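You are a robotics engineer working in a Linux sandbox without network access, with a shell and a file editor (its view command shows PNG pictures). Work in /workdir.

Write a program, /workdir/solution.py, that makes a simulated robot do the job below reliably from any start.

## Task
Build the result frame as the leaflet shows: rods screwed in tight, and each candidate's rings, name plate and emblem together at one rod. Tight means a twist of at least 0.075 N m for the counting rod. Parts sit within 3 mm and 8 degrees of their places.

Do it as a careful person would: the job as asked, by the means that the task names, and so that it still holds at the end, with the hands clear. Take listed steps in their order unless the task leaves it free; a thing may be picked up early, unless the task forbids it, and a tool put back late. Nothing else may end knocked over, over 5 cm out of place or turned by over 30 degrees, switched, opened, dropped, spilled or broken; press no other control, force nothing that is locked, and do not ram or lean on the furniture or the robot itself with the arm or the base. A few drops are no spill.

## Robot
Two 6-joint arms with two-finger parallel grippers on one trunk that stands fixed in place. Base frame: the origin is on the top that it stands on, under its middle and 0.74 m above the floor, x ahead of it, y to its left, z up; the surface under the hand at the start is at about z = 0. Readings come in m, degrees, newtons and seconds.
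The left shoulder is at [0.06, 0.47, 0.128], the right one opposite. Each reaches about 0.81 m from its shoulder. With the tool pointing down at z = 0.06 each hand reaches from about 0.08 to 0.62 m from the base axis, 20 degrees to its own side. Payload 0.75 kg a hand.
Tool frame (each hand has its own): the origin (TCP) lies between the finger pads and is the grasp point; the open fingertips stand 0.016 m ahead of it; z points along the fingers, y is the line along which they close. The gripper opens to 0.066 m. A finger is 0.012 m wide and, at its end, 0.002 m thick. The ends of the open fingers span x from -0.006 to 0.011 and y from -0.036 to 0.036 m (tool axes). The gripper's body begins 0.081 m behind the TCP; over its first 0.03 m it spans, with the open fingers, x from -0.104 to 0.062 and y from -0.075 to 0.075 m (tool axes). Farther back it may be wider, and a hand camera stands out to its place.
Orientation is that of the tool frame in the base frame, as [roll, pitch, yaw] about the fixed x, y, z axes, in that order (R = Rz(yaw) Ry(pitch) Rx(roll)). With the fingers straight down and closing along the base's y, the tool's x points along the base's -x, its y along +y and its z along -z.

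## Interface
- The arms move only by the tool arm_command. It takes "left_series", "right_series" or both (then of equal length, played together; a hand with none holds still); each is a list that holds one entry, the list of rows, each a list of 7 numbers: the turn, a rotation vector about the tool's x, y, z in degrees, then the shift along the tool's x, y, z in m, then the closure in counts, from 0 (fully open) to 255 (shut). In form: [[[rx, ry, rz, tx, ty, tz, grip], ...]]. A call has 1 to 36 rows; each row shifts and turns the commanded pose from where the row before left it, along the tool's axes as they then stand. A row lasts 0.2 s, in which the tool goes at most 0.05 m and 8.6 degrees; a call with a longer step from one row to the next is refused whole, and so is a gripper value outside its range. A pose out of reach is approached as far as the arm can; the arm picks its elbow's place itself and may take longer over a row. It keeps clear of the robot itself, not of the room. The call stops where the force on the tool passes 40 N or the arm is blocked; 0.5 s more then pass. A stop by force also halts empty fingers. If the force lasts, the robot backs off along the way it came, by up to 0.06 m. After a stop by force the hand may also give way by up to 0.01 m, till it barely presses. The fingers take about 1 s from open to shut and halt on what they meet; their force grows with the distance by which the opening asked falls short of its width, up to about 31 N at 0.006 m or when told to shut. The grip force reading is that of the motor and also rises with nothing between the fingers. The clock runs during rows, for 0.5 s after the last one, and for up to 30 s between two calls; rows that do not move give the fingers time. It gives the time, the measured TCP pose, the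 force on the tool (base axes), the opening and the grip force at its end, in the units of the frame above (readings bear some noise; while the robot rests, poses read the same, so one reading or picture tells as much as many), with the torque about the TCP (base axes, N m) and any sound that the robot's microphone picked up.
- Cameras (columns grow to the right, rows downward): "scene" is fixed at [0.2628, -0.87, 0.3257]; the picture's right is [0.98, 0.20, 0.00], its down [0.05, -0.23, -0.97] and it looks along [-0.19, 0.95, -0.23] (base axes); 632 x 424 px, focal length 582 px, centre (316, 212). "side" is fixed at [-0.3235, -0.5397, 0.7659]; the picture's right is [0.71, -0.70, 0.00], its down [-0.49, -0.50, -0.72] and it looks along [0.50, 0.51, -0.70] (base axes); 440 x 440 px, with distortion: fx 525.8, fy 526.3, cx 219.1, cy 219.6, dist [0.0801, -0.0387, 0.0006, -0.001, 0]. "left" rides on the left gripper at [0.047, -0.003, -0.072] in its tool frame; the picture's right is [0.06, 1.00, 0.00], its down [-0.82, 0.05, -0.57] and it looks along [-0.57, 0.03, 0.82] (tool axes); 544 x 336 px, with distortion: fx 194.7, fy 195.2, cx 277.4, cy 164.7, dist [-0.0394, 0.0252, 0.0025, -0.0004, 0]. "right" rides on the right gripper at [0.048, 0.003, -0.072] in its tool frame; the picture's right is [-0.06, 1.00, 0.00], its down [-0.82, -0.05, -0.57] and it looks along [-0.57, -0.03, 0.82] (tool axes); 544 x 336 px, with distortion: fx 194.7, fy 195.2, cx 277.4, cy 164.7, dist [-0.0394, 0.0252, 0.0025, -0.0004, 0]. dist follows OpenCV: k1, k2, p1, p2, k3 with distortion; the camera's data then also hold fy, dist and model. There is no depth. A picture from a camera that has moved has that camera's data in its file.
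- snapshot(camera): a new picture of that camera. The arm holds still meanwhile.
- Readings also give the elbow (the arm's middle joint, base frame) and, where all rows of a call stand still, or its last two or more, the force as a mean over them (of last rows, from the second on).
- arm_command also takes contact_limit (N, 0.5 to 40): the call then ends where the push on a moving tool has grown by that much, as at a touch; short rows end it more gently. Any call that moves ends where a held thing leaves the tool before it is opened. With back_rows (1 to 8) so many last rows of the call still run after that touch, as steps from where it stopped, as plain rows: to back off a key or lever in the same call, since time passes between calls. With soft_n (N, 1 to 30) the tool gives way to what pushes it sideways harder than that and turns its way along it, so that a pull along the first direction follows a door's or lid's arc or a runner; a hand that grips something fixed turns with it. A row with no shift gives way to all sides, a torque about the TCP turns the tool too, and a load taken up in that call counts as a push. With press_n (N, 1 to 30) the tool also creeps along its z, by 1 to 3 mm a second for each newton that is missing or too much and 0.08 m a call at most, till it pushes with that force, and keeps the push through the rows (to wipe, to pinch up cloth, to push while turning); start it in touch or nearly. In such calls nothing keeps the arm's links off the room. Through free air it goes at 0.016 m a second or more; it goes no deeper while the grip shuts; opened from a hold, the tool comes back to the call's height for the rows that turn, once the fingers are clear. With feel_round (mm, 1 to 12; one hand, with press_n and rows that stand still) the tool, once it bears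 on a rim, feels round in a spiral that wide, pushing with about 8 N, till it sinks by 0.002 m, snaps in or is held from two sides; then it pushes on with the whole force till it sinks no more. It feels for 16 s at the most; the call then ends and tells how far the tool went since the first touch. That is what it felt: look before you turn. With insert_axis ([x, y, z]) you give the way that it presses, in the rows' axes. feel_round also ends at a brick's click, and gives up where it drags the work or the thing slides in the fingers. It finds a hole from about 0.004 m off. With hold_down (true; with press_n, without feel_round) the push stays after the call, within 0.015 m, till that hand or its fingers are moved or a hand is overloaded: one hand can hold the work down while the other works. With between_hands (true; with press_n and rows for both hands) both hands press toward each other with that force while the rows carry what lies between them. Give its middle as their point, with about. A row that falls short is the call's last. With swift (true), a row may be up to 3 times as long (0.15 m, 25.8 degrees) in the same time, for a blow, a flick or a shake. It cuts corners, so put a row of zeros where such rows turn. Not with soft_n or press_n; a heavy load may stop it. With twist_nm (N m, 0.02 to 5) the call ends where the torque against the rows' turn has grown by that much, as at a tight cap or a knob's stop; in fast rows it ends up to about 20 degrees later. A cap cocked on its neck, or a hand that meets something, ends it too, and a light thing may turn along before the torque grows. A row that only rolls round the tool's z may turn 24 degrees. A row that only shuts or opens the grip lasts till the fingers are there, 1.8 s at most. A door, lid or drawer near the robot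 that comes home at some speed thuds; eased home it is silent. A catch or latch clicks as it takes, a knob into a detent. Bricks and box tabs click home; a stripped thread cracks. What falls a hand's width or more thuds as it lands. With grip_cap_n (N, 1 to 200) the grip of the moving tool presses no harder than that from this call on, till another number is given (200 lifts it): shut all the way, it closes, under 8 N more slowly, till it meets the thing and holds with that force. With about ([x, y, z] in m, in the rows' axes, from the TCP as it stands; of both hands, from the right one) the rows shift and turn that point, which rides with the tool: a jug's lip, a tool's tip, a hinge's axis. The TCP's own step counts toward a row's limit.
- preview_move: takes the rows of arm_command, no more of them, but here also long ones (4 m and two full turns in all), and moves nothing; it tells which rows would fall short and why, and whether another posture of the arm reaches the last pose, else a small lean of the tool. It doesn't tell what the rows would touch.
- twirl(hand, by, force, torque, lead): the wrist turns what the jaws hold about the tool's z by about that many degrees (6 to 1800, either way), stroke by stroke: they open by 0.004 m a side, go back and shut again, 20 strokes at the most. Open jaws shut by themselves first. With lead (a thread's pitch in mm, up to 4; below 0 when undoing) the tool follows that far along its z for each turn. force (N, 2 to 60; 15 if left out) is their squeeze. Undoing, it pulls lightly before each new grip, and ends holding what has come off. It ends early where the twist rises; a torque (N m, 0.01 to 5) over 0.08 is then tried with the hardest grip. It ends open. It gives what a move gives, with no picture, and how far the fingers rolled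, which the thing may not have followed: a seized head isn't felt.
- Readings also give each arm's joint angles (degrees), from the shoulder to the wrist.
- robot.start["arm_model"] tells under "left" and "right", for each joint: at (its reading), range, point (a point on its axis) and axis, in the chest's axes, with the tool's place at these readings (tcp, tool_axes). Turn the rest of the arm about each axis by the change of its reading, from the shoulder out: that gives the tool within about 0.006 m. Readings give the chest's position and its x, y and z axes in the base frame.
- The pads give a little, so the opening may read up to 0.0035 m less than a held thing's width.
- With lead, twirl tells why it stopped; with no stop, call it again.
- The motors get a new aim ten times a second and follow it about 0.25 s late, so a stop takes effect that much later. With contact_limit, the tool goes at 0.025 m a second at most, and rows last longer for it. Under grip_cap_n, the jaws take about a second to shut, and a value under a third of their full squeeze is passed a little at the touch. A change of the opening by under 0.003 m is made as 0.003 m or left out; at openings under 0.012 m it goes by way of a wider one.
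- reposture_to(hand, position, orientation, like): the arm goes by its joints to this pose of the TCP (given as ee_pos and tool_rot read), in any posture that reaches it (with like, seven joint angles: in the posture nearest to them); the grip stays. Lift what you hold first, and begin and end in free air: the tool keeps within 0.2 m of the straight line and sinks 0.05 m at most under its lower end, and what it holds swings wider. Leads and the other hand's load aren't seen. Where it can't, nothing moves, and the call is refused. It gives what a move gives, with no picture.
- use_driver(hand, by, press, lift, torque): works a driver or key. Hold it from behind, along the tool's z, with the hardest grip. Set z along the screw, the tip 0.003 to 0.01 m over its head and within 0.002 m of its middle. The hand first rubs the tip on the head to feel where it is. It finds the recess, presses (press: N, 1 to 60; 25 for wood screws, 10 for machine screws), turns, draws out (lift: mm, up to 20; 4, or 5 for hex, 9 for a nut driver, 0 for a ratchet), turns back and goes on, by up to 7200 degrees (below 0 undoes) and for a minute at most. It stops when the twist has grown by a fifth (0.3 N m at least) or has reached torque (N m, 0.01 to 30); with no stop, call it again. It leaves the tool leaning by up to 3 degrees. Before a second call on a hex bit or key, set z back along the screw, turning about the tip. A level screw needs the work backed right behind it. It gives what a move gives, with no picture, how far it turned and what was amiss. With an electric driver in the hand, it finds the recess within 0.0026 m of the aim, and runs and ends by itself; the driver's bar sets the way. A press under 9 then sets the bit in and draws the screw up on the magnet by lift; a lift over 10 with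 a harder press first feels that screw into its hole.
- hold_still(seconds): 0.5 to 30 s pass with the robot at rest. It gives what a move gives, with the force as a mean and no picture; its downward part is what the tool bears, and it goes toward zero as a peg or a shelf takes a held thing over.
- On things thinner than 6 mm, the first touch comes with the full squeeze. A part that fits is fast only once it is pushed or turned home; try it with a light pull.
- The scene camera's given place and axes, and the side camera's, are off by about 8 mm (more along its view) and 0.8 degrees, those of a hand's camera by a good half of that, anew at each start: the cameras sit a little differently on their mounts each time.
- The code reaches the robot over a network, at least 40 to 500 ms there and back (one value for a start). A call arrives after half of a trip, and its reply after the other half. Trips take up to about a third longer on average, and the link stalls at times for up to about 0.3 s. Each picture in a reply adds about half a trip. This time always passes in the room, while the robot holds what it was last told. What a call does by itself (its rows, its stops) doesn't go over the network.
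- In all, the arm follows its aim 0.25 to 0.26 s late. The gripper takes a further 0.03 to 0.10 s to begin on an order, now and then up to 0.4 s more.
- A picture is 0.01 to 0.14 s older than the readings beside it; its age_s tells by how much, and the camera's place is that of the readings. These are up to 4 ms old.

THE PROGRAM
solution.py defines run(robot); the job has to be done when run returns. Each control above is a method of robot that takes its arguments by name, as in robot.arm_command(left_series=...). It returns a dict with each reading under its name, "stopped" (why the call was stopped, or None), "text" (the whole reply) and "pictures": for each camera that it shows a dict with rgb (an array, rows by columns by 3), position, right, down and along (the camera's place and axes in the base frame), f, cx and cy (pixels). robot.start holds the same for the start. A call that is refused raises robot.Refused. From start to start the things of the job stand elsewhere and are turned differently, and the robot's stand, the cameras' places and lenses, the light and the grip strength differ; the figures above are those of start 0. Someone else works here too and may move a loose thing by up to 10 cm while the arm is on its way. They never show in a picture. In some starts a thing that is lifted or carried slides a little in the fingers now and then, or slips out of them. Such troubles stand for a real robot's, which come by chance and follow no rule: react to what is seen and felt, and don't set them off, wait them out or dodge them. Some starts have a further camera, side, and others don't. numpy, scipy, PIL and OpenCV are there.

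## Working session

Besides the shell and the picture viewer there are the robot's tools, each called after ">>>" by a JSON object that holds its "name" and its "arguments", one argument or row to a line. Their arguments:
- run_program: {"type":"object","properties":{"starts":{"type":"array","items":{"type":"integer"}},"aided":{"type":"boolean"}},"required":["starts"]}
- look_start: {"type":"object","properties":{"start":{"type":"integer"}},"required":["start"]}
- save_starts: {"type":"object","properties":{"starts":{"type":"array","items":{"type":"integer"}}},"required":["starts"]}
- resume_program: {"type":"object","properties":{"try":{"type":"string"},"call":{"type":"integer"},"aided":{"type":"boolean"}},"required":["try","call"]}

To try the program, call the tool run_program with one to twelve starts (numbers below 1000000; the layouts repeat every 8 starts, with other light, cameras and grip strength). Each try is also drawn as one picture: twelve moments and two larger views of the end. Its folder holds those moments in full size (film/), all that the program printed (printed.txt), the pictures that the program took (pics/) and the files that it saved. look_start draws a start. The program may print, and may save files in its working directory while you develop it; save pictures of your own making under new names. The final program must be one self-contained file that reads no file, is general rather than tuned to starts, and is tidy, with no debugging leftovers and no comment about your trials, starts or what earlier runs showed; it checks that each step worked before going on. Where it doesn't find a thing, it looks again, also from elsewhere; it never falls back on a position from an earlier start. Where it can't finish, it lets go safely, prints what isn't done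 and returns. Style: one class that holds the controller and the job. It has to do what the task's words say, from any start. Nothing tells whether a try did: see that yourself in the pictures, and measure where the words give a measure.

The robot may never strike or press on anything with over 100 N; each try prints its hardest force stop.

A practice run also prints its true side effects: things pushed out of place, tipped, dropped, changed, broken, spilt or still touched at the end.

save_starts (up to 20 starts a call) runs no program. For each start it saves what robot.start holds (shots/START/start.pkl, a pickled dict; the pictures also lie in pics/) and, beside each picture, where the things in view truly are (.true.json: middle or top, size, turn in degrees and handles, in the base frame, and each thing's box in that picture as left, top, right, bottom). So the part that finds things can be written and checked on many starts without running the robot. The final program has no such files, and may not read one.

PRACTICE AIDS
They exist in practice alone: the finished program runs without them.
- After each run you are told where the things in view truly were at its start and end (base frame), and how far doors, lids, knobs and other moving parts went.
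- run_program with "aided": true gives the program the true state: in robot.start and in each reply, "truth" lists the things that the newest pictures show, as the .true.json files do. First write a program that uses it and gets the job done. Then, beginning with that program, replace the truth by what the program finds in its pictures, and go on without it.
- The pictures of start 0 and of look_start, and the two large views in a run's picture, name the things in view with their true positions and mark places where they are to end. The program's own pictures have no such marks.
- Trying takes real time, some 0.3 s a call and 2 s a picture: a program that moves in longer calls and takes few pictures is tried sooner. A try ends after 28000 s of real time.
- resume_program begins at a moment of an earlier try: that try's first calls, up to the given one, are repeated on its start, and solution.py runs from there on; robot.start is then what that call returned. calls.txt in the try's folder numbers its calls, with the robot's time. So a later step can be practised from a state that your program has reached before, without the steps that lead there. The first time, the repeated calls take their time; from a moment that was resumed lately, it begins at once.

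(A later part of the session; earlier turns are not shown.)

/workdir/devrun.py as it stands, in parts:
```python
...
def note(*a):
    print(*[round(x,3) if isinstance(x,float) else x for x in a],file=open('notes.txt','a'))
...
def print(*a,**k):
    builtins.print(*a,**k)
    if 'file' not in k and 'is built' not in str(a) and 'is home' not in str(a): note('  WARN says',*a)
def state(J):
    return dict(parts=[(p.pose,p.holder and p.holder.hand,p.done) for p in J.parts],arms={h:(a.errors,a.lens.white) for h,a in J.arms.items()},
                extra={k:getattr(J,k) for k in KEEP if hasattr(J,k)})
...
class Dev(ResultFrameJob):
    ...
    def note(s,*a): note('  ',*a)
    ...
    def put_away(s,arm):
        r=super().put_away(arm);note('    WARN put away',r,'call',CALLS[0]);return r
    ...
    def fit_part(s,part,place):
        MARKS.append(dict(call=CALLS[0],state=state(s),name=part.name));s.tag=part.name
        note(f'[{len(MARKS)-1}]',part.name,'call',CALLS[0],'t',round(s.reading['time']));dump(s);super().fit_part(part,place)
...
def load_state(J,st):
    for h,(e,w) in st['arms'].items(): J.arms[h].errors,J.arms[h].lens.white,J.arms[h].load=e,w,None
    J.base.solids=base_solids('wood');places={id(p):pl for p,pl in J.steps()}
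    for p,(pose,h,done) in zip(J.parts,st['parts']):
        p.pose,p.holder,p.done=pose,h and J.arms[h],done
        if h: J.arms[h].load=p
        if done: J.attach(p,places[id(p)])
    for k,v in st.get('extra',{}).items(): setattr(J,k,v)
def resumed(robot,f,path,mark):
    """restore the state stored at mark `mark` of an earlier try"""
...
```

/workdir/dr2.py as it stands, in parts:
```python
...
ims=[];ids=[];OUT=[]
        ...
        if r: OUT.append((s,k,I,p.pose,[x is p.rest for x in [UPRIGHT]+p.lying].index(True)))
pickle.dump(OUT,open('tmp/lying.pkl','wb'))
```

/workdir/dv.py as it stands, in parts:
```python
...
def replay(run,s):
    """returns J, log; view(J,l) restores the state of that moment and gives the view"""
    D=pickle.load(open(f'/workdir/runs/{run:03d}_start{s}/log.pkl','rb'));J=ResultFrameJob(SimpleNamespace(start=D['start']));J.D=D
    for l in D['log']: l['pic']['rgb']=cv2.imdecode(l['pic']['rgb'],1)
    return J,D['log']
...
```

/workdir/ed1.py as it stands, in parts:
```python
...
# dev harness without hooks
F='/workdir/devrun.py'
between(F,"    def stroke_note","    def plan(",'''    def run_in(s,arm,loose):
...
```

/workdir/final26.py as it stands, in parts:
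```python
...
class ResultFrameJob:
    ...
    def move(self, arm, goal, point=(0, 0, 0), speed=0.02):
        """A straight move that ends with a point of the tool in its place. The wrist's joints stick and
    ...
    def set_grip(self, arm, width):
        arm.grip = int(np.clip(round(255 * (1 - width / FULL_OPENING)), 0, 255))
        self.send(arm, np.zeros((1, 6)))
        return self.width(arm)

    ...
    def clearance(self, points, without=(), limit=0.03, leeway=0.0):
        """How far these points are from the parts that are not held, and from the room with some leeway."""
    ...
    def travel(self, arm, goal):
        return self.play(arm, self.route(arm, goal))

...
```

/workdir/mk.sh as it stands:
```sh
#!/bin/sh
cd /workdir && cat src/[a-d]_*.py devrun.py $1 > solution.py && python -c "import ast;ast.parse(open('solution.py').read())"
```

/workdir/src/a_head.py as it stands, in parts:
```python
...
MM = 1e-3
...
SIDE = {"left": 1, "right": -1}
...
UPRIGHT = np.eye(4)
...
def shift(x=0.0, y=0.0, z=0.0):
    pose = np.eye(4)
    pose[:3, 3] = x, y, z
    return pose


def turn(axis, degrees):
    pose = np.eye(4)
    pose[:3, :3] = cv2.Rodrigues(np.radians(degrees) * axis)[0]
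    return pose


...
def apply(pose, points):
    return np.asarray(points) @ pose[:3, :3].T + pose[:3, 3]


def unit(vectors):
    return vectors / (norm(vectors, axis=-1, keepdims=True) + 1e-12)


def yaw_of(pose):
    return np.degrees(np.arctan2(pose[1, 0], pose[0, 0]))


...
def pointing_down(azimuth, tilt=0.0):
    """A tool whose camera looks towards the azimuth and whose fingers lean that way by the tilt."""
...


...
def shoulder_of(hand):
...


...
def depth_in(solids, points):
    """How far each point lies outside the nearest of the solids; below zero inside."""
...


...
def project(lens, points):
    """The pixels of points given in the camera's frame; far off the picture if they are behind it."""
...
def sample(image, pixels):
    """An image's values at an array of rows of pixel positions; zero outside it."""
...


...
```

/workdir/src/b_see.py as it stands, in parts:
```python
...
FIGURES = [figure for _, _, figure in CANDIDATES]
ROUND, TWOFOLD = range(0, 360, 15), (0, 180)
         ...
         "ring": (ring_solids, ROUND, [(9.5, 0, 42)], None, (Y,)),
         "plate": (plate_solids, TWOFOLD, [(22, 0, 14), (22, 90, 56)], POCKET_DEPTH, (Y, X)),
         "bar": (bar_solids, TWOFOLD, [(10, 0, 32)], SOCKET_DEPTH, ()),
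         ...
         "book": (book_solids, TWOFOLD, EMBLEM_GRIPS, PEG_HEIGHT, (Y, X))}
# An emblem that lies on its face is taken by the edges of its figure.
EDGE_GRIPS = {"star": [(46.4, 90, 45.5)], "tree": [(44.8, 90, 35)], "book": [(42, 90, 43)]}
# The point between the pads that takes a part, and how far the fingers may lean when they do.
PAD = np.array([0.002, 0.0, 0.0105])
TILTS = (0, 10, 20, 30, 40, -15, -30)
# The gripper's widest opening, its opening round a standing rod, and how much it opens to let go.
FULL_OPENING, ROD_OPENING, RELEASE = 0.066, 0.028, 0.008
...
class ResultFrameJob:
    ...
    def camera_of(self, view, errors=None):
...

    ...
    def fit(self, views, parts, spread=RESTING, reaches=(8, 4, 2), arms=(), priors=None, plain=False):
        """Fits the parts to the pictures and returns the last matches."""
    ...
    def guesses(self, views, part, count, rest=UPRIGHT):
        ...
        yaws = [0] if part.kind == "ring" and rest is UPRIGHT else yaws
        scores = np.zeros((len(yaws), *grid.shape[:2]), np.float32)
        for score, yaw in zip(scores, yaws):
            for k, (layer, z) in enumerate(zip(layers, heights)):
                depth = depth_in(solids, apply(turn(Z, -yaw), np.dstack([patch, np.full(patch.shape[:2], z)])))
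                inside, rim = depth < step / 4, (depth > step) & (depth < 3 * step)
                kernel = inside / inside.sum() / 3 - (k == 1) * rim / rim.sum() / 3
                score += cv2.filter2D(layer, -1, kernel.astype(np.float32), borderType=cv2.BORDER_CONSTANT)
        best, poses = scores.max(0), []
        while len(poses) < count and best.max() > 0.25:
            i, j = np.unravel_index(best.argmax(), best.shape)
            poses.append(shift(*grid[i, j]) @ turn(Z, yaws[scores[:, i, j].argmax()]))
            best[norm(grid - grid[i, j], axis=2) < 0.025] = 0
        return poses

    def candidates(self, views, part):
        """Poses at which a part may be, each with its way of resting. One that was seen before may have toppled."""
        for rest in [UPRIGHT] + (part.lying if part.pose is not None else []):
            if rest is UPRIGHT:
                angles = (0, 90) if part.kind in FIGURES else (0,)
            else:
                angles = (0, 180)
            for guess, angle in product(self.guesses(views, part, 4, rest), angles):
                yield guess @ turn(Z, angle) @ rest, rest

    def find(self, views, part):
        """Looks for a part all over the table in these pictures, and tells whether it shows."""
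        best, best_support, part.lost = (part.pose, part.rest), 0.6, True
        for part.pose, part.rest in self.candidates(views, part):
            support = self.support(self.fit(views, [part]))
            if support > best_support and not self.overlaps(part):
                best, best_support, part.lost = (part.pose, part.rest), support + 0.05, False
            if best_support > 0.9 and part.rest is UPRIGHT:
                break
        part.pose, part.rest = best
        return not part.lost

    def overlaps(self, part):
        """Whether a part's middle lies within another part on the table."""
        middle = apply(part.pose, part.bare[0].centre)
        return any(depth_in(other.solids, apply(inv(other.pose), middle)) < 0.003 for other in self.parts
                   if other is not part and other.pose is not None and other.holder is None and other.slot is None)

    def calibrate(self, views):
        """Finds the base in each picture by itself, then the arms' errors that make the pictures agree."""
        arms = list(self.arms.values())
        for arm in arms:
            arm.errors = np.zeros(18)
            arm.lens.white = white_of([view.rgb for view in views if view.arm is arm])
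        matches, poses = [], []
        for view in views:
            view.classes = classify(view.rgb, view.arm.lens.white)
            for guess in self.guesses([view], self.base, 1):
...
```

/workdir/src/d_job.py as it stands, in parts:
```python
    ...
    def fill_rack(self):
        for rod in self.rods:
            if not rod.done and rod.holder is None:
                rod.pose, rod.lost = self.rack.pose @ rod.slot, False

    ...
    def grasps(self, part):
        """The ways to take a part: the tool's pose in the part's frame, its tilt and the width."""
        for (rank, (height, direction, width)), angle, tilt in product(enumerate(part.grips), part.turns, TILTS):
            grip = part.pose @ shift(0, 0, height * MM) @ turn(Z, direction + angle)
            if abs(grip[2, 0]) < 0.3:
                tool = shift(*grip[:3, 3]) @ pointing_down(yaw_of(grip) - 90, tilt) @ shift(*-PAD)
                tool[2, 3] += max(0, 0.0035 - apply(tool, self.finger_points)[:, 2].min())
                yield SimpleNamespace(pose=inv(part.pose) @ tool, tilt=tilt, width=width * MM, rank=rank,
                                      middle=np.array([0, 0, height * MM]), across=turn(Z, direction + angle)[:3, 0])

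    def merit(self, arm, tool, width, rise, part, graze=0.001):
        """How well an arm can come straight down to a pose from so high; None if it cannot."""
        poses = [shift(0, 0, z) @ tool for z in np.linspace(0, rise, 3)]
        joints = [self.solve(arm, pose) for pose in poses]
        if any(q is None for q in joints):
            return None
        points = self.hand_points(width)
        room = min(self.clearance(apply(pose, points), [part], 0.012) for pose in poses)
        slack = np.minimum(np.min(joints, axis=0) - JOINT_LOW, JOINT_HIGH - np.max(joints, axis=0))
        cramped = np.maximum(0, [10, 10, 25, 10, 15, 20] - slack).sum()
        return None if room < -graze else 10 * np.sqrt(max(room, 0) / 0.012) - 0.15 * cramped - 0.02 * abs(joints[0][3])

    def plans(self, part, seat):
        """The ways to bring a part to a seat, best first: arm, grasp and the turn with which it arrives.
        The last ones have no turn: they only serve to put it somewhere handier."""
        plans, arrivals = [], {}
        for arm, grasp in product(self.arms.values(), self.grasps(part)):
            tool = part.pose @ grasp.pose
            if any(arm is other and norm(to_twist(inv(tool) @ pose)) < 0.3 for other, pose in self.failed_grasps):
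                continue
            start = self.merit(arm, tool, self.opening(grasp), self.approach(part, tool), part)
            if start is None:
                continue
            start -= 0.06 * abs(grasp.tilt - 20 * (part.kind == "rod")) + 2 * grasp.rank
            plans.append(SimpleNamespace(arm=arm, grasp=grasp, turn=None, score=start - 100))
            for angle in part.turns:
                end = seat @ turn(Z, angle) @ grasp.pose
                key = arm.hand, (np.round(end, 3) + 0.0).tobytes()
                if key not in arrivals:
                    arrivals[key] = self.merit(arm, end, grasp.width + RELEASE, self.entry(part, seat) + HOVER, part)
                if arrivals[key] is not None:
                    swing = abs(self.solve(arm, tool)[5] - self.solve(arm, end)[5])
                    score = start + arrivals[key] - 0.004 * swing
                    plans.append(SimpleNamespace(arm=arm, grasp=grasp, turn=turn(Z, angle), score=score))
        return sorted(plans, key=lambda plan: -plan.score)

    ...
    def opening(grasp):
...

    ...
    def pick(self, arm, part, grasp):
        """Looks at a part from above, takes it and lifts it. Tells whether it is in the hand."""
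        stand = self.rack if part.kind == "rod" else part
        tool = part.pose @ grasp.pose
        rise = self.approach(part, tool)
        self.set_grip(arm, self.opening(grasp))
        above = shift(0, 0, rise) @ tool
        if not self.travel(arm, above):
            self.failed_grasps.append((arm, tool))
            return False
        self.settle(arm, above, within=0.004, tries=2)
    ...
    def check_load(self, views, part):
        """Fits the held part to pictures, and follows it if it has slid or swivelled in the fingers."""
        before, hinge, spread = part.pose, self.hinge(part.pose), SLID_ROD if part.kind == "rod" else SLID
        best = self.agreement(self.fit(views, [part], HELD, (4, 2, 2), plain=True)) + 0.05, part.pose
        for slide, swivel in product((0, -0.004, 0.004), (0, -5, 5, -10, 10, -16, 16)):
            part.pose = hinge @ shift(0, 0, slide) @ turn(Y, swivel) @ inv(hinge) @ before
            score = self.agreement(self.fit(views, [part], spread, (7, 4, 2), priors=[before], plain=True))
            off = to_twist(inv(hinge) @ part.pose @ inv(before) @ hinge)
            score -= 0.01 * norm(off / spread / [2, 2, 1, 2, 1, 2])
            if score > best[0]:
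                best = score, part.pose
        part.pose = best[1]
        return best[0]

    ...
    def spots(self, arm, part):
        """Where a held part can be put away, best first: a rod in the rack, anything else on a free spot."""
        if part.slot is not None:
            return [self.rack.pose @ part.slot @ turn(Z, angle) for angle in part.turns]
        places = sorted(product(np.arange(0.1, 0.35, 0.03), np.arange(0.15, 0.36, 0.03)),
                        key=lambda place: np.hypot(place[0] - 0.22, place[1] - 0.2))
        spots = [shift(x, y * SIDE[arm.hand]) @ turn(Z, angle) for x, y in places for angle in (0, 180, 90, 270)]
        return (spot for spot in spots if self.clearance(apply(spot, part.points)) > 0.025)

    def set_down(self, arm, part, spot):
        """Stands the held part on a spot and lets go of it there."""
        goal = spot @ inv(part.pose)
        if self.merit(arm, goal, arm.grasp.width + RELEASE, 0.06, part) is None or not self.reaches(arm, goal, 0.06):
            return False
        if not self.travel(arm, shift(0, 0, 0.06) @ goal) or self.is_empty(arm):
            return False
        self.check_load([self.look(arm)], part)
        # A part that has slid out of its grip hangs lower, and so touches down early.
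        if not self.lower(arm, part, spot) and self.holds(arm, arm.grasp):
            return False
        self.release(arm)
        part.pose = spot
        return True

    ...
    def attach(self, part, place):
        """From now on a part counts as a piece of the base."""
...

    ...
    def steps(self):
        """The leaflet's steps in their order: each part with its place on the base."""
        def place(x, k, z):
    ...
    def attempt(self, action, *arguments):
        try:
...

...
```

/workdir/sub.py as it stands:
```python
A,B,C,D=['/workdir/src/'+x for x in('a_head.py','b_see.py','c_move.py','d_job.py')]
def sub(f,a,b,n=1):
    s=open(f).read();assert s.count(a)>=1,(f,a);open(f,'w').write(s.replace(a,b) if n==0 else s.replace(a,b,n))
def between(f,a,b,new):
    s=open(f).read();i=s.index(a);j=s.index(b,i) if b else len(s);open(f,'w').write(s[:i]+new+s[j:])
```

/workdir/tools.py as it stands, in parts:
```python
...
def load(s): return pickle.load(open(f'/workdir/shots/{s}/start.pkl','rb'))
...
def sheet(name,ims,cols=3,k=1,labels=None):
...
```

View /workdir/tmp/a.png

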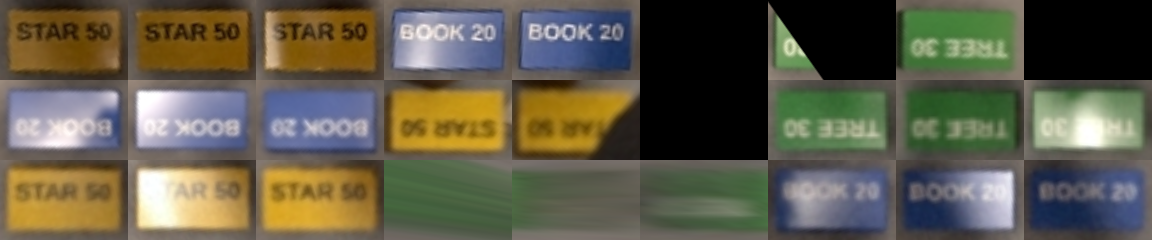

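```bash
cd /workdir && cat > ed3.py <<'E'
from sub import *
sub(B,'POCKET_DEPTH, (Y, X))','POCKET_DEPTH, (Y,))')
sub(B,'# The point between the pads','''# Rows of points across what tells a part's ends apart: a plate's lettering and a rod's dark stud.
MARKS = {"plate": np.array([[(7, y, z) for y in range(-24, 25, 2)] for z in range(18, 23)]) * MM,
         "rod": np.array([[(0, 0, z + step) for step in (-12, 0, 12)] for z in range(-7, -2)]) * MM}
# The point between the pads'''.replace('MARKS','MARKINGS').replace('''
         "rod"''','''
            "rod"'''))
between(B,'''            if rest is UPRIGHT:
                angles''','            for guess, angle in product','''            angles = (0, 90) if part.kind in FIGURES and rest is UPRIGHT else (0,)
''')
sub(B,'''        part.pose, part.rest = best
        return not part.lost
''','''        part.pose, part.rest = best
        if part.kind in MARKINGS and part.rest is not UPRIGHT and not part.lost:
            self.orient(views, part)
        return not part.lost

    def orient(self, views, part):
        """Takes a lying part to be that way round in which its marking shows best."""
        middle = shift(*apply(part.pose, part.bare[0].centre))
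        poses = [middle @ turn(Z, angle) @ inv(middle) @ part.pose for angle in TWOFOLD]
        marking = MARKINGS[part.kind] * [np.sign(part.pose[2, 0]), 1, 1]
        contrast = np.zeros(len(poses))
        for view in views:
            pixels = [project(view.arm.lens, apply(inv(self.camera_of(view)) @ pose, marking)) for pose in poses]
            grey = np.array([sample(view.rgb.mean(2), rows) for rows in pixels])
            contrast += grey.all() * abs(np.diff(grey, 2)).mean((1, 2))
        part.pose = poses[contrast.argmax()]
        self.fit(views, [part])
''')
sub(D,'''            if not rod.done and rod.holder is None:
''','''            if not rod.done and rod.holder is None and rod.rest is UPRIGHT:
''')
between(D,'''        """The ways to take a part''','    def merit(','''        """The ways to take a part: the tool's pose in the part's frame, its tilt, the width, and whether
        the hand can hold the part upright in that grasp."""
        grips, tilts = part.grips, TILTS
        if part.rest is not UPRIGHT:
            grips, tilts = grips + EDGE_GRIPS.get(part.kind, []), RAISING_TILTS
        for (rank, (height, direction, width)), angle, tilt in product(enumerate(grips), part.turns, tilts):
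            grip = part.pose @ shift(0, 0, height * MM) @ turn(Z, direction + angle)
            if abs(grip[2, 0]) < 0.1:
                tool = shift(*grip[:3, 3]) @ pointing_down(yaw_of(grip) - 90, tilt) @ shift(*-PAD)
                tool[2, 3] += max(0, 0.0035 - apply(tool, self.finger_points)[:, 2].min())
                pose = inv(part.pose) @ tool
                yield SimpleNamespace(
                    pose=pose, tilt=tilt, width=width * MM, rank=rank, middle=np.array([0, 0, height * MM]),
                    across=turn(Z, direction + angle)[:3, 0], upright=pose[2, 2] < -0.45 and self.clears_table(pose))

    def clears_table(self, tool):
        return apply(tool, self.body_points)[:, 2].min() > 0.006

''')
sub(D,'''        if any(q is None for q in joints):
''','''        if any(q is None for q in joints) or not self.clears_table(tool):
''')
sub(B,'''TILTS = (0, 10, 20, 30, 40, -15, -30)
''','''TILTS, RAISING_TILTS = (0, 10, 20, 30, 40, -15, -30), (0, 20, -20, 40, -40, 50)
''')
sub(B,'''and how far the fingers may lean when they do.''','''and how far the fingers lean to take it standing or lying.''')
sub(D,'''            plans.append(SimpleNamespace(arm=arm, grasp=grasp, turn=None, score=start - 100))
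            for angle in part.turns:
''','''            detours = 1 if grasp.upright else 2
            plans.append(SimpleNamespace(arm=arm, grasp=grasp, turn=None, score=start - 100 * detours))
            for angle in part.turns if grasp.upright else ():
''')
sub(D,'''stand = self.rack if part.kind == "rod" else part''','''stand = self.rack if part.kind == "rod" and part.rest is UPRIGHT else part''')
between(D,'''        """Where a held part can be put away''','    def set_down','''        """Where a held part can be put away, best first: a rod in the rack, anything else on a free spot.
        A part that cannot be raised in its grasp is laid with its top towards the arm, where the next one can."""
        if part.kind == "rod" and arm.grasp.upright:
            return [self.rack.pose @ part.slot @ turn(Z, angle) for angle in part.turns]
        places = sorted(product(np.arange(0.1, 0.35, 0.03), np.arange(0.15, 0.36, 0.03)),
                        key=lambda place: np.hypot(place[0] - 0.22, place[1] - 0.2))
        spots = [shift(x, y * SIDE[arm.hand]) @ turn(Z, angle) for x, y in places for angle in range(0, 360, 45)]
        if not arm.grasp.upright:
            lying = [spot @ part.rest for spot in spots]
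            spots = [spot for spot in lying if spot[:2, 2] @ unit(shoulder_of(arm.hand)[:2] - spot[:2, 3]) > 0.7]
        return (spot for spot in spots if self.clearance(apply(spot, part.points)) > 0.025)

''')
sub(D,'''        """Stands the held part on a spot and lets go of it there."""''','''        """Sets the held part on a spot and lets go of it there."""''')
sub(D,'''        part.pose = spot
''','''        part.pose, part.rest = spot, UPRIGHT if arm.grasp.upright else part.rest
''')
sub(D,'''        for slide, swivel in product((0, -0.004, 0.004), (0, -5, 5, -10, 10, -16, 16)):
            part.pose = hinge @ shift(0, 0, slide) @ turn(Y, swivel) @ inv(hinge) @ before
''','''        for slide, swivel in product((0, -4, 4, -9, -14, -19, -24), (0, -5, 5, -10, 10, -16, 16)):
            if abs(slide) > 4 and best[0] > 0.5:
                break
            part.pose = hinge @ shift(0, 0, slide * MM) @ turn(Y, swivel) @ inv(hinge) @ before
''')
for F in ('/workdir/devrun.py','/workdir/dv.py'):
    sub(F,'''        if done: J.attach(p,places[id(p)])
''','''        if done: J.attach(p,places[id(p)])
        p.lost=pose is None
''')
E
python ed3.py && python dr2.py | awk '{print $1,$2,$3,$4,$5,$6}' | tr '\n' ';' && cat > dr4.py <<'E'
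from dv import *
OUT=pickle.load(open('tmp/lying.pkl','rb'));ims=[];ids=[];last=None
for s,k,I,pose,ri in OUT:
    if s!=last: J,L=replay(27,s);last=s
    p=J.parts[k]
    if p.kind in('plate','rod') and ri:
        row=[]
        for i in I:
            v=view(J,L[i]);T=inv(J.camera_of(v))@pose;sx=np.sign(inv(T)[0,3])
            ys,zs=np.meshgrid(np.linspace(-32,32,128)*sx,np.linspace(35,-5,80))
            if p.kind=='rod': zs,ys=np.meshgrid(np.linspace(-20,120,128),np.linspace(-44,44,80));sx=0
            row.append(sample(v.rgb,project(v.arm.lens,apply(T,np.dstack([0*ys+7*sx,ys,zs])*MM))))
        ims.append(max(row,key=lambda r:(r>25).mean()));ids.append('')
    if ri:
        view(J,L[I[0]])
        for s2,k2,I2,pose2,ri2 in OUT:
            if s2==s and I2[0]<I[0]: J.parts[k2].pose=None
        p.pose,p.rest=pose,p.lying[ri-1];place={id(q):pl for q,pl in J.steps()}[id(p)];P=J.plans(p,J.base.pose@place)
        print(s,p.name,np.round(pose[:2,3]*1e3),[(q.arm.hand[0],q.grasp.tilt,round(q.grasp.width*1e3),round(q.score)) for q in P[:2]])
sheet('a',ims,9,1,ids)
E
echo; python dr4.py
```

```text
rod [np.float64(90.0)]; rod [np.float64(90.0)]; rod [np.float64(90.0)];;30 19 yellow plat True 1;30 23 yellow star True 1;30 27 rod True 1 [[0.47],;30 31 yellow ring True 0;30 36 green tree True 1;30 40 green ring True 0;30 44 blue plate True 1;30 47 blue book True 1;30 51 blue ring True 0;30 55 rod True 1 [[0.18],;31 19 yellow plat True 0;31 23 yellow star True 2;31 27 rod True 1 [[0.3],;31 31 yellow ring True 0;31 35 green plate True 1;31 38 green tree True 1;31 42 green ring True 0;31 45 blue plate True 1;31 49 blue book True 1;31 53 blue ring True 0;31 57 rod True 1 [[0.26],;32 19 yellow plat True 1;32 23 yellow star False 0;32 27 rod True 1 [[0.43],;32 31 yellow ring True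 0;32 35 green plate True 1;32 39 green tree True 1;32 42 green ring True 0;32 48 blue ring True 0;32 52 rod True 1 [[0.3],;33 19 yellow plat True 1;33 23 yellow star True 1;33 27 rod True 1 [[0.17],;33 31 yellow ring True 1;33 35 green plate False 0;33 39 green tree True 1;33 42 green ring True 0;33 46 blue plate True 1;33 51 blue ring True 1;33 55 rod True 1 [[0.17],;
30 yellow plate [ 370. -400.] [('r', -40, 56, -95), ('r', 50, 56, -98)]
30 yellow star [411. 159.] []
30 rod [ 386. -176.] []
30 green tree [ 247. -367.] [('r', 20, 35, -196), ('r', -20, 35, -196)]
30 blue plate [  82. -265.] [('r', -40, 56, 10), ('r', 50, 56, 10)]
30 blue book [ 365. -284.] []
30 rod [ 201. -158.] [('l', 40, 12, 12), ('l', 40, 12, 12)]
31 yellow star [ 191. -252.] [('r', 0, 24, -190), ('r', 0, 24, -191)]
31 rod [380. -49.] []
31 green plate [   2. -230.] [('r', 0, 56, -192), ('r', 0, 56, -192)]
31 green tree [ 350. -161.] [('r', 0, 35, -195), ('r', 0, 35, -195)]
31 blue plate [ 164. -417.] []
31 blue book [ 206. -295.] []
31 rod [ 406. -230.] []
32 yellow plate [ 366. -291.] []
32 rod [ 413. -195.] []
32 green plate [ 147. -300.] [('r', -20, 56, -200), ('r', 20, 56, -201)]
32 green tree [  68. -172.] [('r', -40, 35, -97), ('r', 50, 35, -98)]
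32 rod [ 404. -289.] []
33 yellow plate [ 348. -455.] [('r', -40, 56, 6), ('r', 50, 56, 0)]
33 yellow star [ 146. -196.] [('r', 20, 46, -199), ('r', 0, 46, -204)]
33 rod [ 146. -277.] [('r', 20, 12, -191), ('r', 0, 12, -191)]
33 yellow ring [213. 192.] [('l', 50, 42, 8), ('l', 50, 42, 8)]
33 green tree [  78. -304.] []
33 blue plate [ 234. -425.] [('r', -40, 56, 11), ('r', 50, 56, 8)]
33 blue ring [106. 223.] [('l', 0, 42, -190), ('l', -20, 42, -191)]
33 rod [ 432. -243.] []
```

View /workdir/tmp/a.png

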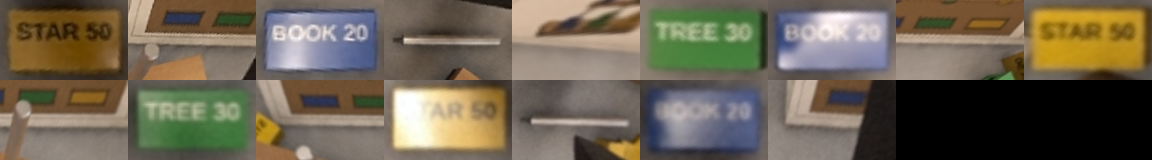

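```bash
cd /workdir && cat > ed4.py <<'E'
from sub import *
sub(B,'''        best, poses = scores.max(0), []
''','''        best, poses = scores.max(0), []
        if part.kind == "rod":
            # The leaflet's white margin looks much like a rod.
            best *= depth_in(self.room, np.dstack([grid, np.zeros(grid.shape[:2])])) > 0.03
''')
E
python ed4.py && python dr2.py | grep ' rod ' | tail -8; python dr4.py | grep rod
```

```text
30 27 rod         True 1 [[0.47], [0.79, 0.67], []] 2.1s None
30 55 rod         True 1 [[0.18], [0.79, 0.74], []] 2.2s None
31 27 rod         True 1 [[0.3], [0.8, 0.79], []] 2.1s None
31 57 rod         True 1 [[0.26], [0.71, 0.66], []] 2.3s None
32 27 rod         False 0 [[0.43], [0.51], []] 1.8s False
32 52 rod         True 1 [[0.3], [0.8, 0.73], []] 2.1s None
33 27 rod         True 1 [[0.17], [0.67, 0.65], []] 2.1s None
33 55 rod         False 0 [[0.17], [0.59, 0.56], []] 2.1s False
30 rod [ 128. -206.] [('r', 40, 12, -193), ('r', 20, 12, -193)]
30 rod [ 201. -158.] [('l', 40, 12, 12), ('l', 40, 12, 12)]
31 rod [380. -49.] []
31 rod [ 307. -346.] []
32 rod [ 208. -352.] []
33 rod [ 146. -277.] [('r', 20, 12, -191), ('r', 0, 12, -191)]
```

View /workdir/tmp/a.png

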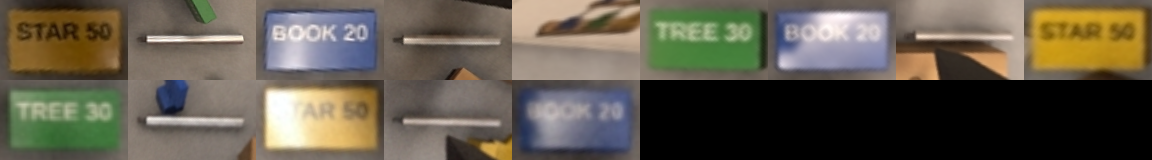

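```bash
cd /workdir && cat > ed5.py <<'E'
from sub import *
sub(B,'np.zeros(grid.shape[:2])])) > 0.03','np.zeros(grid.shape[:2])])) > 0.05')
between(B,'# An emblem that lies on its face','# Rows of points','''# An emblem that lies on its face is taken by the edges of its figure, or by the sides of its foot.
LYING_GRIPS = {"star": [(46.4, 90, 45.5), (10, 90, 24)],
               "tree": [(44.8, 90, 35), (10, 90, 24)],
               "book": [(42, 90, 43), (10, 90, 24)]}
''')
sub(D,'EDGE_GRIPS','LYING_GRIPS')
F='/workdir/devrun.py'
sub(F,'''parts=[(p.pose,p.holder and p.holder.hand,p.done) for p in J.parts],''','''parts=[(p.pose,p.holder and p.holder.hand,p.done) for p in J.parts],rests=[None if p.rest is UPRIGHT else p.rest for p in J.parts],''')
for F in ('/workdir/devrun.py','/workdir/dv.py'):
    sub(F,'''    for k,v in st.get('extra',{})''','''    for p,r in zip(J.parts,st.get('rests',[None]*99)): p.rest=UPRIGHT if r is None else r
    for k,v in st.get('extra',{})''')
E
python ed5.py; cat > inj.py <<'E'
_Dev=Dev
class Dev(_Dev):
    """topples parts on purpose to exercise the recovery"""
    used=set()
    def pick(s,arm,part,grasp):
        r=super().pick(arm,part,grasp);note('    w',s.width(arm))
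        if not(r and part.kind in TOPPLE and id(part) not in s.used): return r
        s.used.add(id(part));rng=np.random.default_rng(CALLS[0]);best=None
        for _ in range(150):
            at=shift(rng.uniform(.05,.33),rng.uniform(.15,.4)*SIDE[arm.hand])@turn(Z,rng.uniform(0,360))
            p=at@turn(Y,20 if part.kind=='rod' else 40)@shift(*-part.points.mean(0));p[2,3]+=.012-apply(p,part.points)[:,2].min();g=p@inv(part.pose)
            room=s.clearance(apply(at@shift(.02)@part.lying[0],part.points),limit=.06)
            if (best is None or room>best[0]) and s.merit(arm,g,grasp.width+.015,.06,part) is not None: best=room,g
        if best is None or not s.travel(arm,best[1]): note('    no injection');return r
        note('    WARN inject topple',best[0]);s.set_grip(arm,s.opening(grasp));s.robot.hold_still(seconds=1.);s.move(arm,shift(0,0,.06)@s.tool(arm));s.set_grip(arm,0)
        s.put_away(arm);return False
def each(J,kinds=None):
    for part,place in J.steps():
        if part.done or kinds and part.kind not in kinds: continue
        try: J.fit_part(part,place)
        except RuntimeError as e:
            print(e)
            for a in J.arms.values(): J.attempt(J.clear_hand,a)
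E
{ cat inj.py; echo "TOPPLE=('plate','star','tree','book')
def run(robot): resumed(robot,each,'024_start30',13)"; } > x11.py; ./mk.sh x11.py
```

```text
(no output)
```

>>> {"name": "resume_program", "arguments": {
  "try": "024_start30",
  "call": 1058
}}

```text
start 30: the program ran to its end; ended at 1951 s after 429 calls; force stops 0; side effects: none; picture: runs/028_start30/film.png
truly, at the start (base frame, m): frame base middle [0.149, 0.046, 0.019], turned -90.0 degrees; vote ring middle [0.267, 0.205, 0.008], turned -91.0 degrees; vote ring middle [0.27, 0.277, 0.008], turned -64.0 degrees; vote ring middle [0.348, 0.369, 0.008], turned -122.0 degrees; vote ring middle [0.251, 0.48, 0.008], turned -118.0 degrees; vote ring middle [0.185, 0.226, 0.008], turned -91.0 degrees; name plate middle [0.01, -0.095, 0.015], turned -94.0 degrees; star emblem middle [0.187, -0.183, 0.032], turned -99.0 degrees; vote ring middle [0.176, 0.305, 0.008], turned -99.0 degrees; vote ring middle [0.226, 0.396, 0.008], turned -82.0 degrees; vote ring middle [0.037, 0.172, 0.008], turned -79.0 degrees; name plate middle [0.079, -0.153, 0.015], turned -127.0 degrees; tree emblem middle [0.035, -0.256, 0.031], turned -97.0 degrees; vote ring middle [-0.001, 0.289, 0.008], turned -76.0 degrees; vote ring middle [0.078, 0.24, 0.008], turned -112.0 degrees; name plate middle [0.195, -0.412, 0.015], turned -93.0 degrees
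truly, at the end (base frame, m): frame base middle [0.148, 0.049, 0.019], turned -92.0 degrees; vote ring middle [0.17, 0.133, 0.038], turned -112.0 degrees; vote ring middle [0.171, 0.133, 0.054], turned -94.0 degrees; vote ring middle [0.171, 0.133, 0.086], turned -177.0 degrees; vote ring middle [0.171, 0.134, 0.102], turned 172.0 degrees; vote ring middle [0.17, 0.134, 0.07], turned -97.0 degrees; name plate middle [0.116, 0.135, 0.045], turned 88.0 degrees; star emblem middle [0.171, 0.134, 0.175], turned 88.0 degrees; vote ring middle [0.168, 0.048, 0.054], turned 57.0 degrees; vote ring middle [0.168, 0.048, 0.07], turned -140.0 degrees; vote ring middle [0.168, 0.048, 0.038], turned -64.0 degrees; name plate middle [0.114, 0.05, 0.045], turned -92.0 degrees; tree emblem middle [0.168, 0.049, 0.174], turned -92.0 degrees; vote ring middle [0.164, -0.036, 0.054], turned -1.0 degrees; vote ring middle [0.166, -0.037, 0.038], turned -108.0 degrees; name plate middle [0.111, -0.035, 0.045], turned -92.0 degrees
The yellow plate has slipped out of the fingers.
The green plate has slipped out of the fingers.
The blue plate has slipped out of the fingers.
The yellow star has slipped out of the fingers.
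The green tree has slipped out of the fingers.
The blue book has slipped out of the fingers.
```

```bash
cd /workdir && cp final26.py solution.py; python sm.py 28 30 0 1 2 3 4 5 | grep -v "WARN says\|WARN put\| base \|press\|inject\|refused" | cut -c1-100; python - <<'E'
import cv2
im=cv2.imread('/workdir/runs/028_start30/film.png');import glob
f=sorted(glob.glob('/workdir/runs/028_start30/film/*'));print(f[-2:])
im=cv2.imread(f[-1]);cv2.imwrite('/workdir/tmp/a.png',cv2.resize(im[150:340,220:440],None,fx=3,fy=3,interpolation=cv2.INTER_CUBIC))
E
```

```text
[0] yellow plate call 1059 t 1331
 plan right tilt 30 w 14 az 86 89 score 7.4 at [16.4 -95.9 0 ] call 1062
 #0 plate 0.95 [0 1.5 0 0 0 0.5]
 w 0.013
 SEARCH yellow plate True 2 pics (array([248.2, -381.9, 0 ]), 0)
 plan right tilt 30 w 14 az -99 89 score 8.3 at [248.2 -381.9 0 ] call 1087
 #3 plate 0.95 [0.7 -0.5 0 0 0 0.2]
 w 0.013
 #5 held 0.88 [0.4 -0.2 -0.1 0 -0.1 0 ] 
 lowered [-0.1 0.5 -0.8] 12.8
 #6 held 0.80 [0.1 -0.1 0 0 0 0 ] 
 entered 8.6
 #7 seated 1 0.45 [-0.1 0.1 0 0 0 0.1]
[1] green plate call 1122 t 1437
 plan right tilt 0 w 14 az 53 89 score 17.2 at [85.8 -153.1 0 ] call 1124
 #8 plate 0.92 [0.5 0.5 0 0 0 -0.6]
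 w 0.013
 SEARCH green plate True 2 pics (array([294.4, -364. , 0 ]), 0)
 plan right tilt 0 w 14 az 49 89 score 17.3 at [294.4 -364. 0 ] call 1145
 #11 plate 0.89 [1.1 0.6 0 0 0 0.3]
 w 0.013
 #13 held 0.83 [0 -0.1 0.2 0 -0.2 0 ] 
 lowered [0 0.1 0.5] 12.8
 #14 held 0.85 [0.6 0 -0.2 0 0.1 0 ] 
 entered 7.7
 #15 seated 1 0.86 [-0.1 0.1 0 0 0 0.1]
[2] blue plate call 1174 t 1512
 plan right tilt 0 w 56 az -2 -1 score 9.4 at [203.9 -412.2 0 ] call 1181
 #16 plate 0.95 [0.2 0.4 -0.1 0 0 -0.1]
 w 0.055
 SEARCH blue plate True 2 pics (array([292.1, -375.9, 7. ]), 90)
 plan right RELAY tilt -40 w 56 az -108 False score -96.8 at [292.1 -375.9 7. ] call 1203
 #19 plate 0.89 [0.3 0.2 0 0 0 0.3]
 w 0.055
 #20 held 0.88 [0.2 -0.1 -0.5 0.1 -0.1 -0.1] 
 lowered [0.3 1.5 0.3] 54.8
 plan right tilt 0 w 14 az 90 89 score 17.3 at [130 -210 0.] call 1230
 #21 plate 0.89 [-0.6 1.3 0 0 0 0.4]
 w 0.013
 #23 held 0.92 [0.4 -0.2 -0.5 0 0.3 0.1] 
 lowered [0.3 0.1 -0.4] 12.8
 #24 held 0.89 [-0.1 0 0.1 0 0 0 ] 
 entered 8.1
 #25 seated 1 0.90 [0.1 0.2 0 0 0 0 ]
[3] bar call 1260 t 1635
 plan left tilt 0 w 32 az -106 -91 score 19.9 at [305.4 55.6 0 ] call 1263
 #26 bar 0.97 [-0.4 -0.5 0 0 0 -0.1]
 w 0.032
 #28 held 0.92 [-0.4 -0.3 -0.1 0.1 0.1 0.1] 
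 lowered [-0.1 -0.9 0 ] 31.5
 #29 held 0.90 [-0.1 0 -0.1 0 0.1 0.1] 
 entered 9.5
 #30 seated 1 0.94 [-0.2 -0.4 0 0 0 -0.4]
[4] yellow star call 1296 t 1679
 plan right tilt 30 w 9 az 81 89 score 14.7 at [193.7 -182.2 0 ] call 1299
 #31 star 0.80 [0.8 0 0 0 0 -0.2]
 w 0.008
 SEARCH yellow star True 2 pics (array([112.8, -225.7, 0 ]), 0)
 plan left tilt 40 w 9 az -76 -91 score 14.1 at [112.8 -225.7 0 ] call 1322
 #34 star 0.90 [-0.6 0.2 0 0 0 0.1]
 w 0.008
 #36 held 0.83 [1. -0.4 1.5 -0.2 -0.1 0.1] 
 lowered [-0.2 -0.1 1.1] 7.6
 #37 held 0.82 [-0.1 0 0.2 0 0.1 0 ] 
 entered 10.7
 #38 seated 1 0.91 [-0.1 -0.5 0.2 0 0 0 ]
[5] green tree call 1357 t 1771
 plan right tilt 10 w 9 az 84 89 score 16.3 at [41.9 -256.5 0 ] call 1360
 #39 tree 0.90 [0.6 0.8 0 0 0 -0.5]
 w 0.007
 SEARCH green tree True 2 pics (array([56.7, -219.7, 0 ]), 0)
 plan right tilt 10 w 9 az -180 89 score 16.5 at [56.7 -219.7 0 ] call 1383
 #42 tree 0.94 [0.1 -0.6 0 0 0 -0.2]
 w 0.007
 #44 held 0.84 [0.2 -0.1 -0.4 0.2 1.5 0 ] 
 lowered [1.2 0.4 -0.3] 7.2
 #45 held 0.84 [0 -0.1 0.1 0 0 0 ] 
 entered 12.2
 #46 seated 1 0.78 [-0.4 -0.8 0.1 0 0 -0.1]
['/workdir/runs/028_start30/film/10_1609s.png', '/workdir/runs/028_start30/film/11_1951s.png']
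```

View /workdir/tmp/a.png

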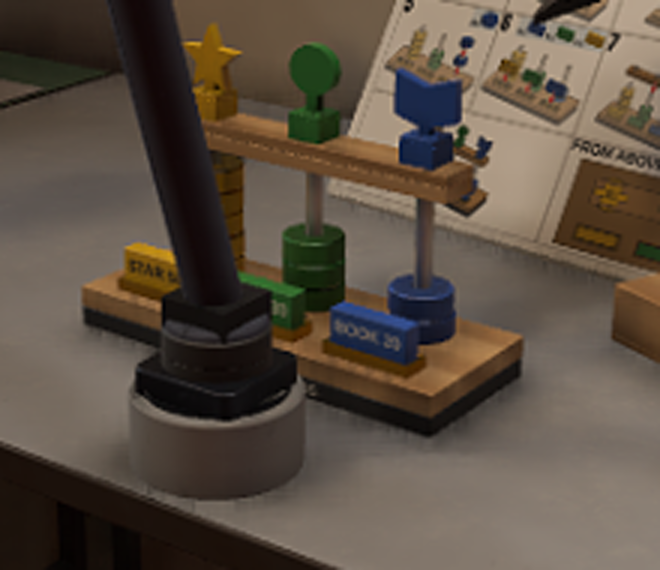

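```bash
cd /workdir && sed -i 's/p\[2,3\]+=.012-/p[2,3]+=(.012 if part.kind=="rod" else .07)-/; s/20 if part.kind==.rod. else 40/20 if part.kind=="rod" else 50/; s/s.set_grip(arm,s.opening(grasp));s.robot.hold/s.set_grip(arm,.066);s.robot.hold/' inj.py && { cat inj.py; echo "TOPPLE=('plate','star','tree','book')
def run(robot): resumed(robot,each,'024_start35',13)"; } > x11.py; ./mk.sh x11.py
```

```text
(no output)
```

>>> {"name": "resume_program", "arguments": {
  "try": "024_start35",
  "call": 1073
}}

```text
start 35: the program ran to its end; ended at 2438 s after 685 calls; force stops 0; side effects: rf tree plate is still touched; picture: runs/029_start35/film.png
truly, at the start (base frame, m): frame base middle [0.151, 0.031, 0.019], turned -83.0 degrees; vote ring middle [0.273, 0.214, 0.008], turned -107.0 degrees; vote ring middle [0.303, 0.297, 0.008], turned -77.0 degrees; vote ring middle [0.319, 0.367, 0.008], turned -86.0 degrees; vote ring middle [0.259, 0.473, 0.008], turned -100.0 degrees; vote ring middle [0.176, 0.217, 0.008], turned -80.0 degrees; name plate middle [0.04, -0.189, 0.015], turned -126.0 degrees; star emblem middle [0.106, -0.205, 0.032], turned -103.0 degrees; vote ring middle [0.225, 0.295, 0.008], turned -118.0 degrees; vote ring middle [0.03, 0.092, 0.008], turned -55.0 degrees; name plate middle [0.051, -0.282, 0.015], turned -53.0 degrees; tree emblem middle [0.16, -0.25, 0.031], turned -121.0 degrees; vote ring middle [-0.005, 0.171, 0.008], turned -87.0 degrees; vote ring middle [-0.001, 0.28, 0.008], turned -113.0 degrees; name plate middle [-0.011, -0.261, 0.015], turned -86.0 degrees; book emblem middle [0.167, -0.357, 0.028], turned -101.0 degrees
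truly, at the end (base frame, m): frame base middle [0.153, 0.035, 0.019], turned -84.0 degrees; vote ring middle [0.164, 0.121, 0.054], turned -135.0 degrees; vote ring middle [0.164, 0.122, 0.07], turned -115.0 degrees; vote ring middle [0.163, 0.122, 0.086], turned -131.0 degrees; vote ring middle [0.164, 0.122, 0.102], turned -172.0 degrees; vote ring middle [0.164, 0.121, 0.038], turned -83.0 degrees; name plate middle [0.11, 0.116, 0.045], turned -84.0 degrees; star emblem middle [0.183, -0.186, 0.009], turned 134.0 degrees; vote ring middle [0.173, 0.037, 0.054], turned -163.0 degrees; vote ring middle [0.173, 0.037, 0.07], turned -155.0 degrees; vote ring middle [0.173, 0.037, 0.038], turned -7.0 degrees; name plate middle [0.045, -0.343, 0.028], turned -79.0 degrees; tree emblem middle [0.157, -0.273, 0.01], turned 134.0 degrees; vote ring middle [0.182, -0.047, 0.038], turned -42.0 degrees; vote ring middle [0.182, -0.047, 0.054], turned -152.0 degrees; name plate middle [0.128, -0.053, 0.045], turned 96.0 degrees
The yellow plate has slipped out of the fingers.
The green plate has slipped out of the fingers.
no hand can take the green plate
The blue plate has slipped out of the fingers.
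The yellow star has slipped out of the fingers.
the yellow star does not go in
The green tree has slipped out of the fingers.
the green tree does not go in
The blue book has slipped out of the fingers.
```

```bash
cd /workdir && cp final26.py solution.py; python sm.py 29 35 0 1 2 4 5 6 | grep -v "slipped\|WARN put\| base \|press n\|inject t\|refused\|entered" | sed 's/array//; s/ call.*//' | cut -c1-90
```

```text
[0] yellow plate
 plan left tilt 40 w 14 az -127 -84 score 11.3 at [43.1 -187.1 0 ]
 #0 plate 0.92 [-2. -0.1 -0.1 0 0 0 ]
 w 0.013
 SEARCH yellow plate True 2 pics (([208.2, 354.8, 7. ]), 90)
 plan left tilt 50 w 56 az 68 -174 score 5.0 at [208.2 354.8 7. ]
 #3 plate 0.96 [0.8 -2.6 -0.5 0 0 0 ]
 w 0.055
 #5 held 0.84 [-0.9 -0.1 -2.8 -0.1 -0.7 -0.3] slid 
 lowered [0.2 -0.1 -1.8] 54.8
 #6 held 0.88 [0 0 -0.2 0 0 -0.1] 
 no path
 #7 seated 1 0.81 [-0.6 0 0 0 0 -0.1]
[1] green plate
 plan right tilt 0 w 14 az 126 96 score 16.6 at [53.3 -281. 0 ]
 #8 plate 0.95 [-0.7 1.5 0 0 0 0 ]
 w 0.013
 no path
 SEARCH green plate True 22 pics (([55.7, -357. , 7. ]), 90)
 no plan
 WARN says no hand can take the green plate
[2] blue plate
 plan right tilt 0 w 14 az 94 96 score 17.2 at [-8.4 -259.2 0 ]
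 #31 plate 0.91 [-1. 1.7 0 0 0 0.1]
 w 0.013
 SEARCH blue plate True 2 pics (([48.2, -256. , 7. ]), 90)
 plan right RELAY tilt -40 w 56 az 179 False score -95.1 at [48.2 -256. 7. ]
 #34 plate 0.91 [-1. 0.1 0 0 0 0.5]
 w 0.055
 #35 held 0.90 [0.4 -0.1 0.1 -0.2 -0.1 0 ] 
 lowered [1. 0.1 0.3] 54.8
 plan right tilt 0 w 14 az 90 96 score 17.3 at [190 -180 0.]
 #36 plate 0.92 [0.9 -0.2 0 0 0 0 ]
 w 0.013
 #38 held 0.90 [-0.1 0 -0.3 0.1 -0.1 0 ] 
 lowered [-0.1 -0.2 -0.3] 12.8
 #39 held 0.84 [0.3 0 0.1 0 0 0 ] 
 #40 seated 1 0.92 [0 0.1 0 0 0 -0.1]
[4] yellow star
 plan right tilt 30 w 9 az 77 96 score 14.2 at [109.2 -203.7 0 ]
 #46 star 0.83 [-0.2 1.5 0 0 0 0 ]
 w 0.008
 SEARCH yellow star True 2 pics (([165.4, -203.4, 14.8]), 81)
 plan right RELAY tilt 0 w 46 az -166 False score -196.7 at [165.4 -203.4 14.8]
 #49 star 0.79 [-0.7 -0.1 0 0 0 0.1]
 w 0.044
 #50 held 0.56 [0.3 -0.5 0.2 -0.7 -0.1 -0.1] 
 lowered [0.3 -0.5 0.5] 44.2
 plan right RELAY tilt 0 w 46 az 45 False score -194.0 at [208.3 -161.8 14.8]
 #51 star 0.79 [1.3 -1.1 0.1 0 0 -1.6]
 w 0.044
 #52 held 0.71 [0.5 0 -0.2 0.4 -0.1 0.1] 
 lowered [0.4 -0.3 0.9] 44.2
 plan right RELAY tilt 0 w 46 az 45 False score -194.0 at [208.3 -161.8 14.8]
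 #53 star 0.82 [0.5 1. 0 0 0 1. ]
 w 0.044
 #54 held 0.66 [0.3 -0.2 -0.3 -0.6 -0.1 -0.2] 
 lowered [0 -0.1 0.3] 44.2
 plan right RELAY tilt 0 w 46 az 45 False score -194.0 at [208.3 -161.8 14.8]
 #55 star 0.83 [0.9 -0.2 0 0 0 -1.1]
 w 0.044
 #56 held 0.70 [0.6 0 -0.5 0.3 -0.1 0.1] 
 lowered [0.3 0.4 0.8] 44.2
 plan right RELAY tilt 0 w 46 az 45 False score -194.0 at [208.3 -161.8 14.8]
 #57 star 0.81 [0.6 0.8 0.1 0 0 0.4]
 w 0.044
 #58 held 0.72 [0.5 0 0.1 0.1 -0.1 0 ] 
 lowered [0.5 0 0.7] 44.2
 plan right RELAY tilt 0 w 46 az 45 False score -194.0 at [208.3 -161.8 14.8]
 #59 star 0.83 [0.7 0.6 0 0 0 0.8]
 w 0.044
 #60 held 0.70 [0.5 0 0 0.3 -0.1 0.1] 
 lowered [-0.1 0 0.9] 44.2
 plan right RELAY tilt 0 w 46 az 45 False score -194.0 at [208.3 -161.8 14.8]
 #61 star 0.85 [-0.3 0.7 0 0 0 1.3]
 w 0.044
 #62 held 0.71 [0.5 -0.1 0.8 -0.2 -0.1 0 ] 
 lowered [0.3 -0.1 -0.1] 44.2
 WARN says the yellow star does not go in
[5] green tree
 plan right tilt 10 w 9 az 60 96 score 17.2 at [162.8 -248.8 0 ]
 #63 tree 0.92 [0.5 0.4 0 0 0 -1.1]
 w 0.007
 SEARCH green tree True 2 pics (([103.4, -208.9, 14.8]), 80)
 plan right RELAY tilt 0 w 24 az -137 False score -196.0 at [103.4 -208.9 14.8]
 #66 tree 0.84 [-0.6 -0.1 0 0 0 -0.1]
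 w 0.023
 #67 held 0.67 [0.1 -0.1 -0.4 0 -0.1 0 ] 
 lowered [0.1 -0.3 0.1] 23.2
 plan right RELAY tilt -20 w 35 az 45 False score -195.3 at [181.1 -248.9 14.8]
 #68 tree 0.84 [0.2 -0.3 0 0 0 0 ]
 w 0.034
 #69 held 0.71 [-0.1 0.2 -0.1 0.1 0 0 ] 
 lowered [0 -0.1 0 ] 33.8
 plan right RELAY tilt -20 w 35 az 45 False score -195.3 at [181.1 -248.9 14.8]
 #70 tree 0.80 [0.2 -0.3 0 0 0 0.5]
 w 0.034
 #71 held 0.70 [0.1 0.2 -0.3 0.1 0 0 ] 
 lowered [1.1 0.1 0.2] 33.8
 plan right RELAY tilt -20 w 35 az 45 False score -195.3 at [181.1 -248.9 14.8]
 #72 tree 0.84 [0.5 -0.2 0 0 0 0.7]
 w 0.034
 #73 held 0.69 [0 0 -0.1 0 0 0 ] 
 lowered [0.6 -0.2 -0.1] 34.0
 plan right RELAY tilt -20 w 35 az 45 False score -195.3 at [181.1 -248.9 14.8]
 #74 tree 0.83 [0.8 -0.4 0 0 0 -0.2]
 w 0.034
 #75 held 0.67 [-0.1 0.3 -0.3 0.2 0 0 ] 
 lowered [-0.1 -0.4 -0.2] 33.8
 plan right RELAY tilt -20 w 35 az 45 False score -195.3 at [181.1 -248.9 14.8]
 #76 tree 0.83 [-0.3 -0.2 0 0 0 1.2]
 w 0.034
 #77 held 0.73 [0.1 -0.1 -0.1 -0.1 0 0 ] 
 lowered [0.3 0.2 0.1] 34.0
 plan right RELAY tilt -20 w 35 az 45 False score -195.3 at [181.1 -248.9 14.8]
 #78 tree 0.83 [0.3 0.1 0 0 0 0 ]
 w 0.034
 #79 held 0.64 [0 -0.3 -0.6 -0.3 0 -0.1] 
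 lowered [0 0.1 0.2] 34.0
 WARN says the green tree does not go in
[6] blue book
 plan right tilt 0 w 9 az 79 96 score 16.5 at [169.7 -356.6 0 ]
 #80 book 0.87 [0.1 1.1 0 0 0 -0.5]
 w 0.007
 SEARCH blue book True 2 pics (([62.9, -216.7, 0 ]), 0)
 plan right tilt 0 w 9 az 170 96 score 17.7 at [62.9 -216.7 0 ]
 #83 book 0.94 [-0.7 0.5 0 0 0 -0.2]
 w 0.007
 #85 held 0.79 [0.1 0 0.4 0 -0.1 0 ] 
 lowered [0 0 0.1] 7.1
 #86 held 0.75 [-0.1 0 0.3 0 -0.1 0 ] 
 #87 seated 1 0.80 [0 0 0 0 0 -0.1]
END done 17 cpu 84.4 sim 2437.6 pics 88
```

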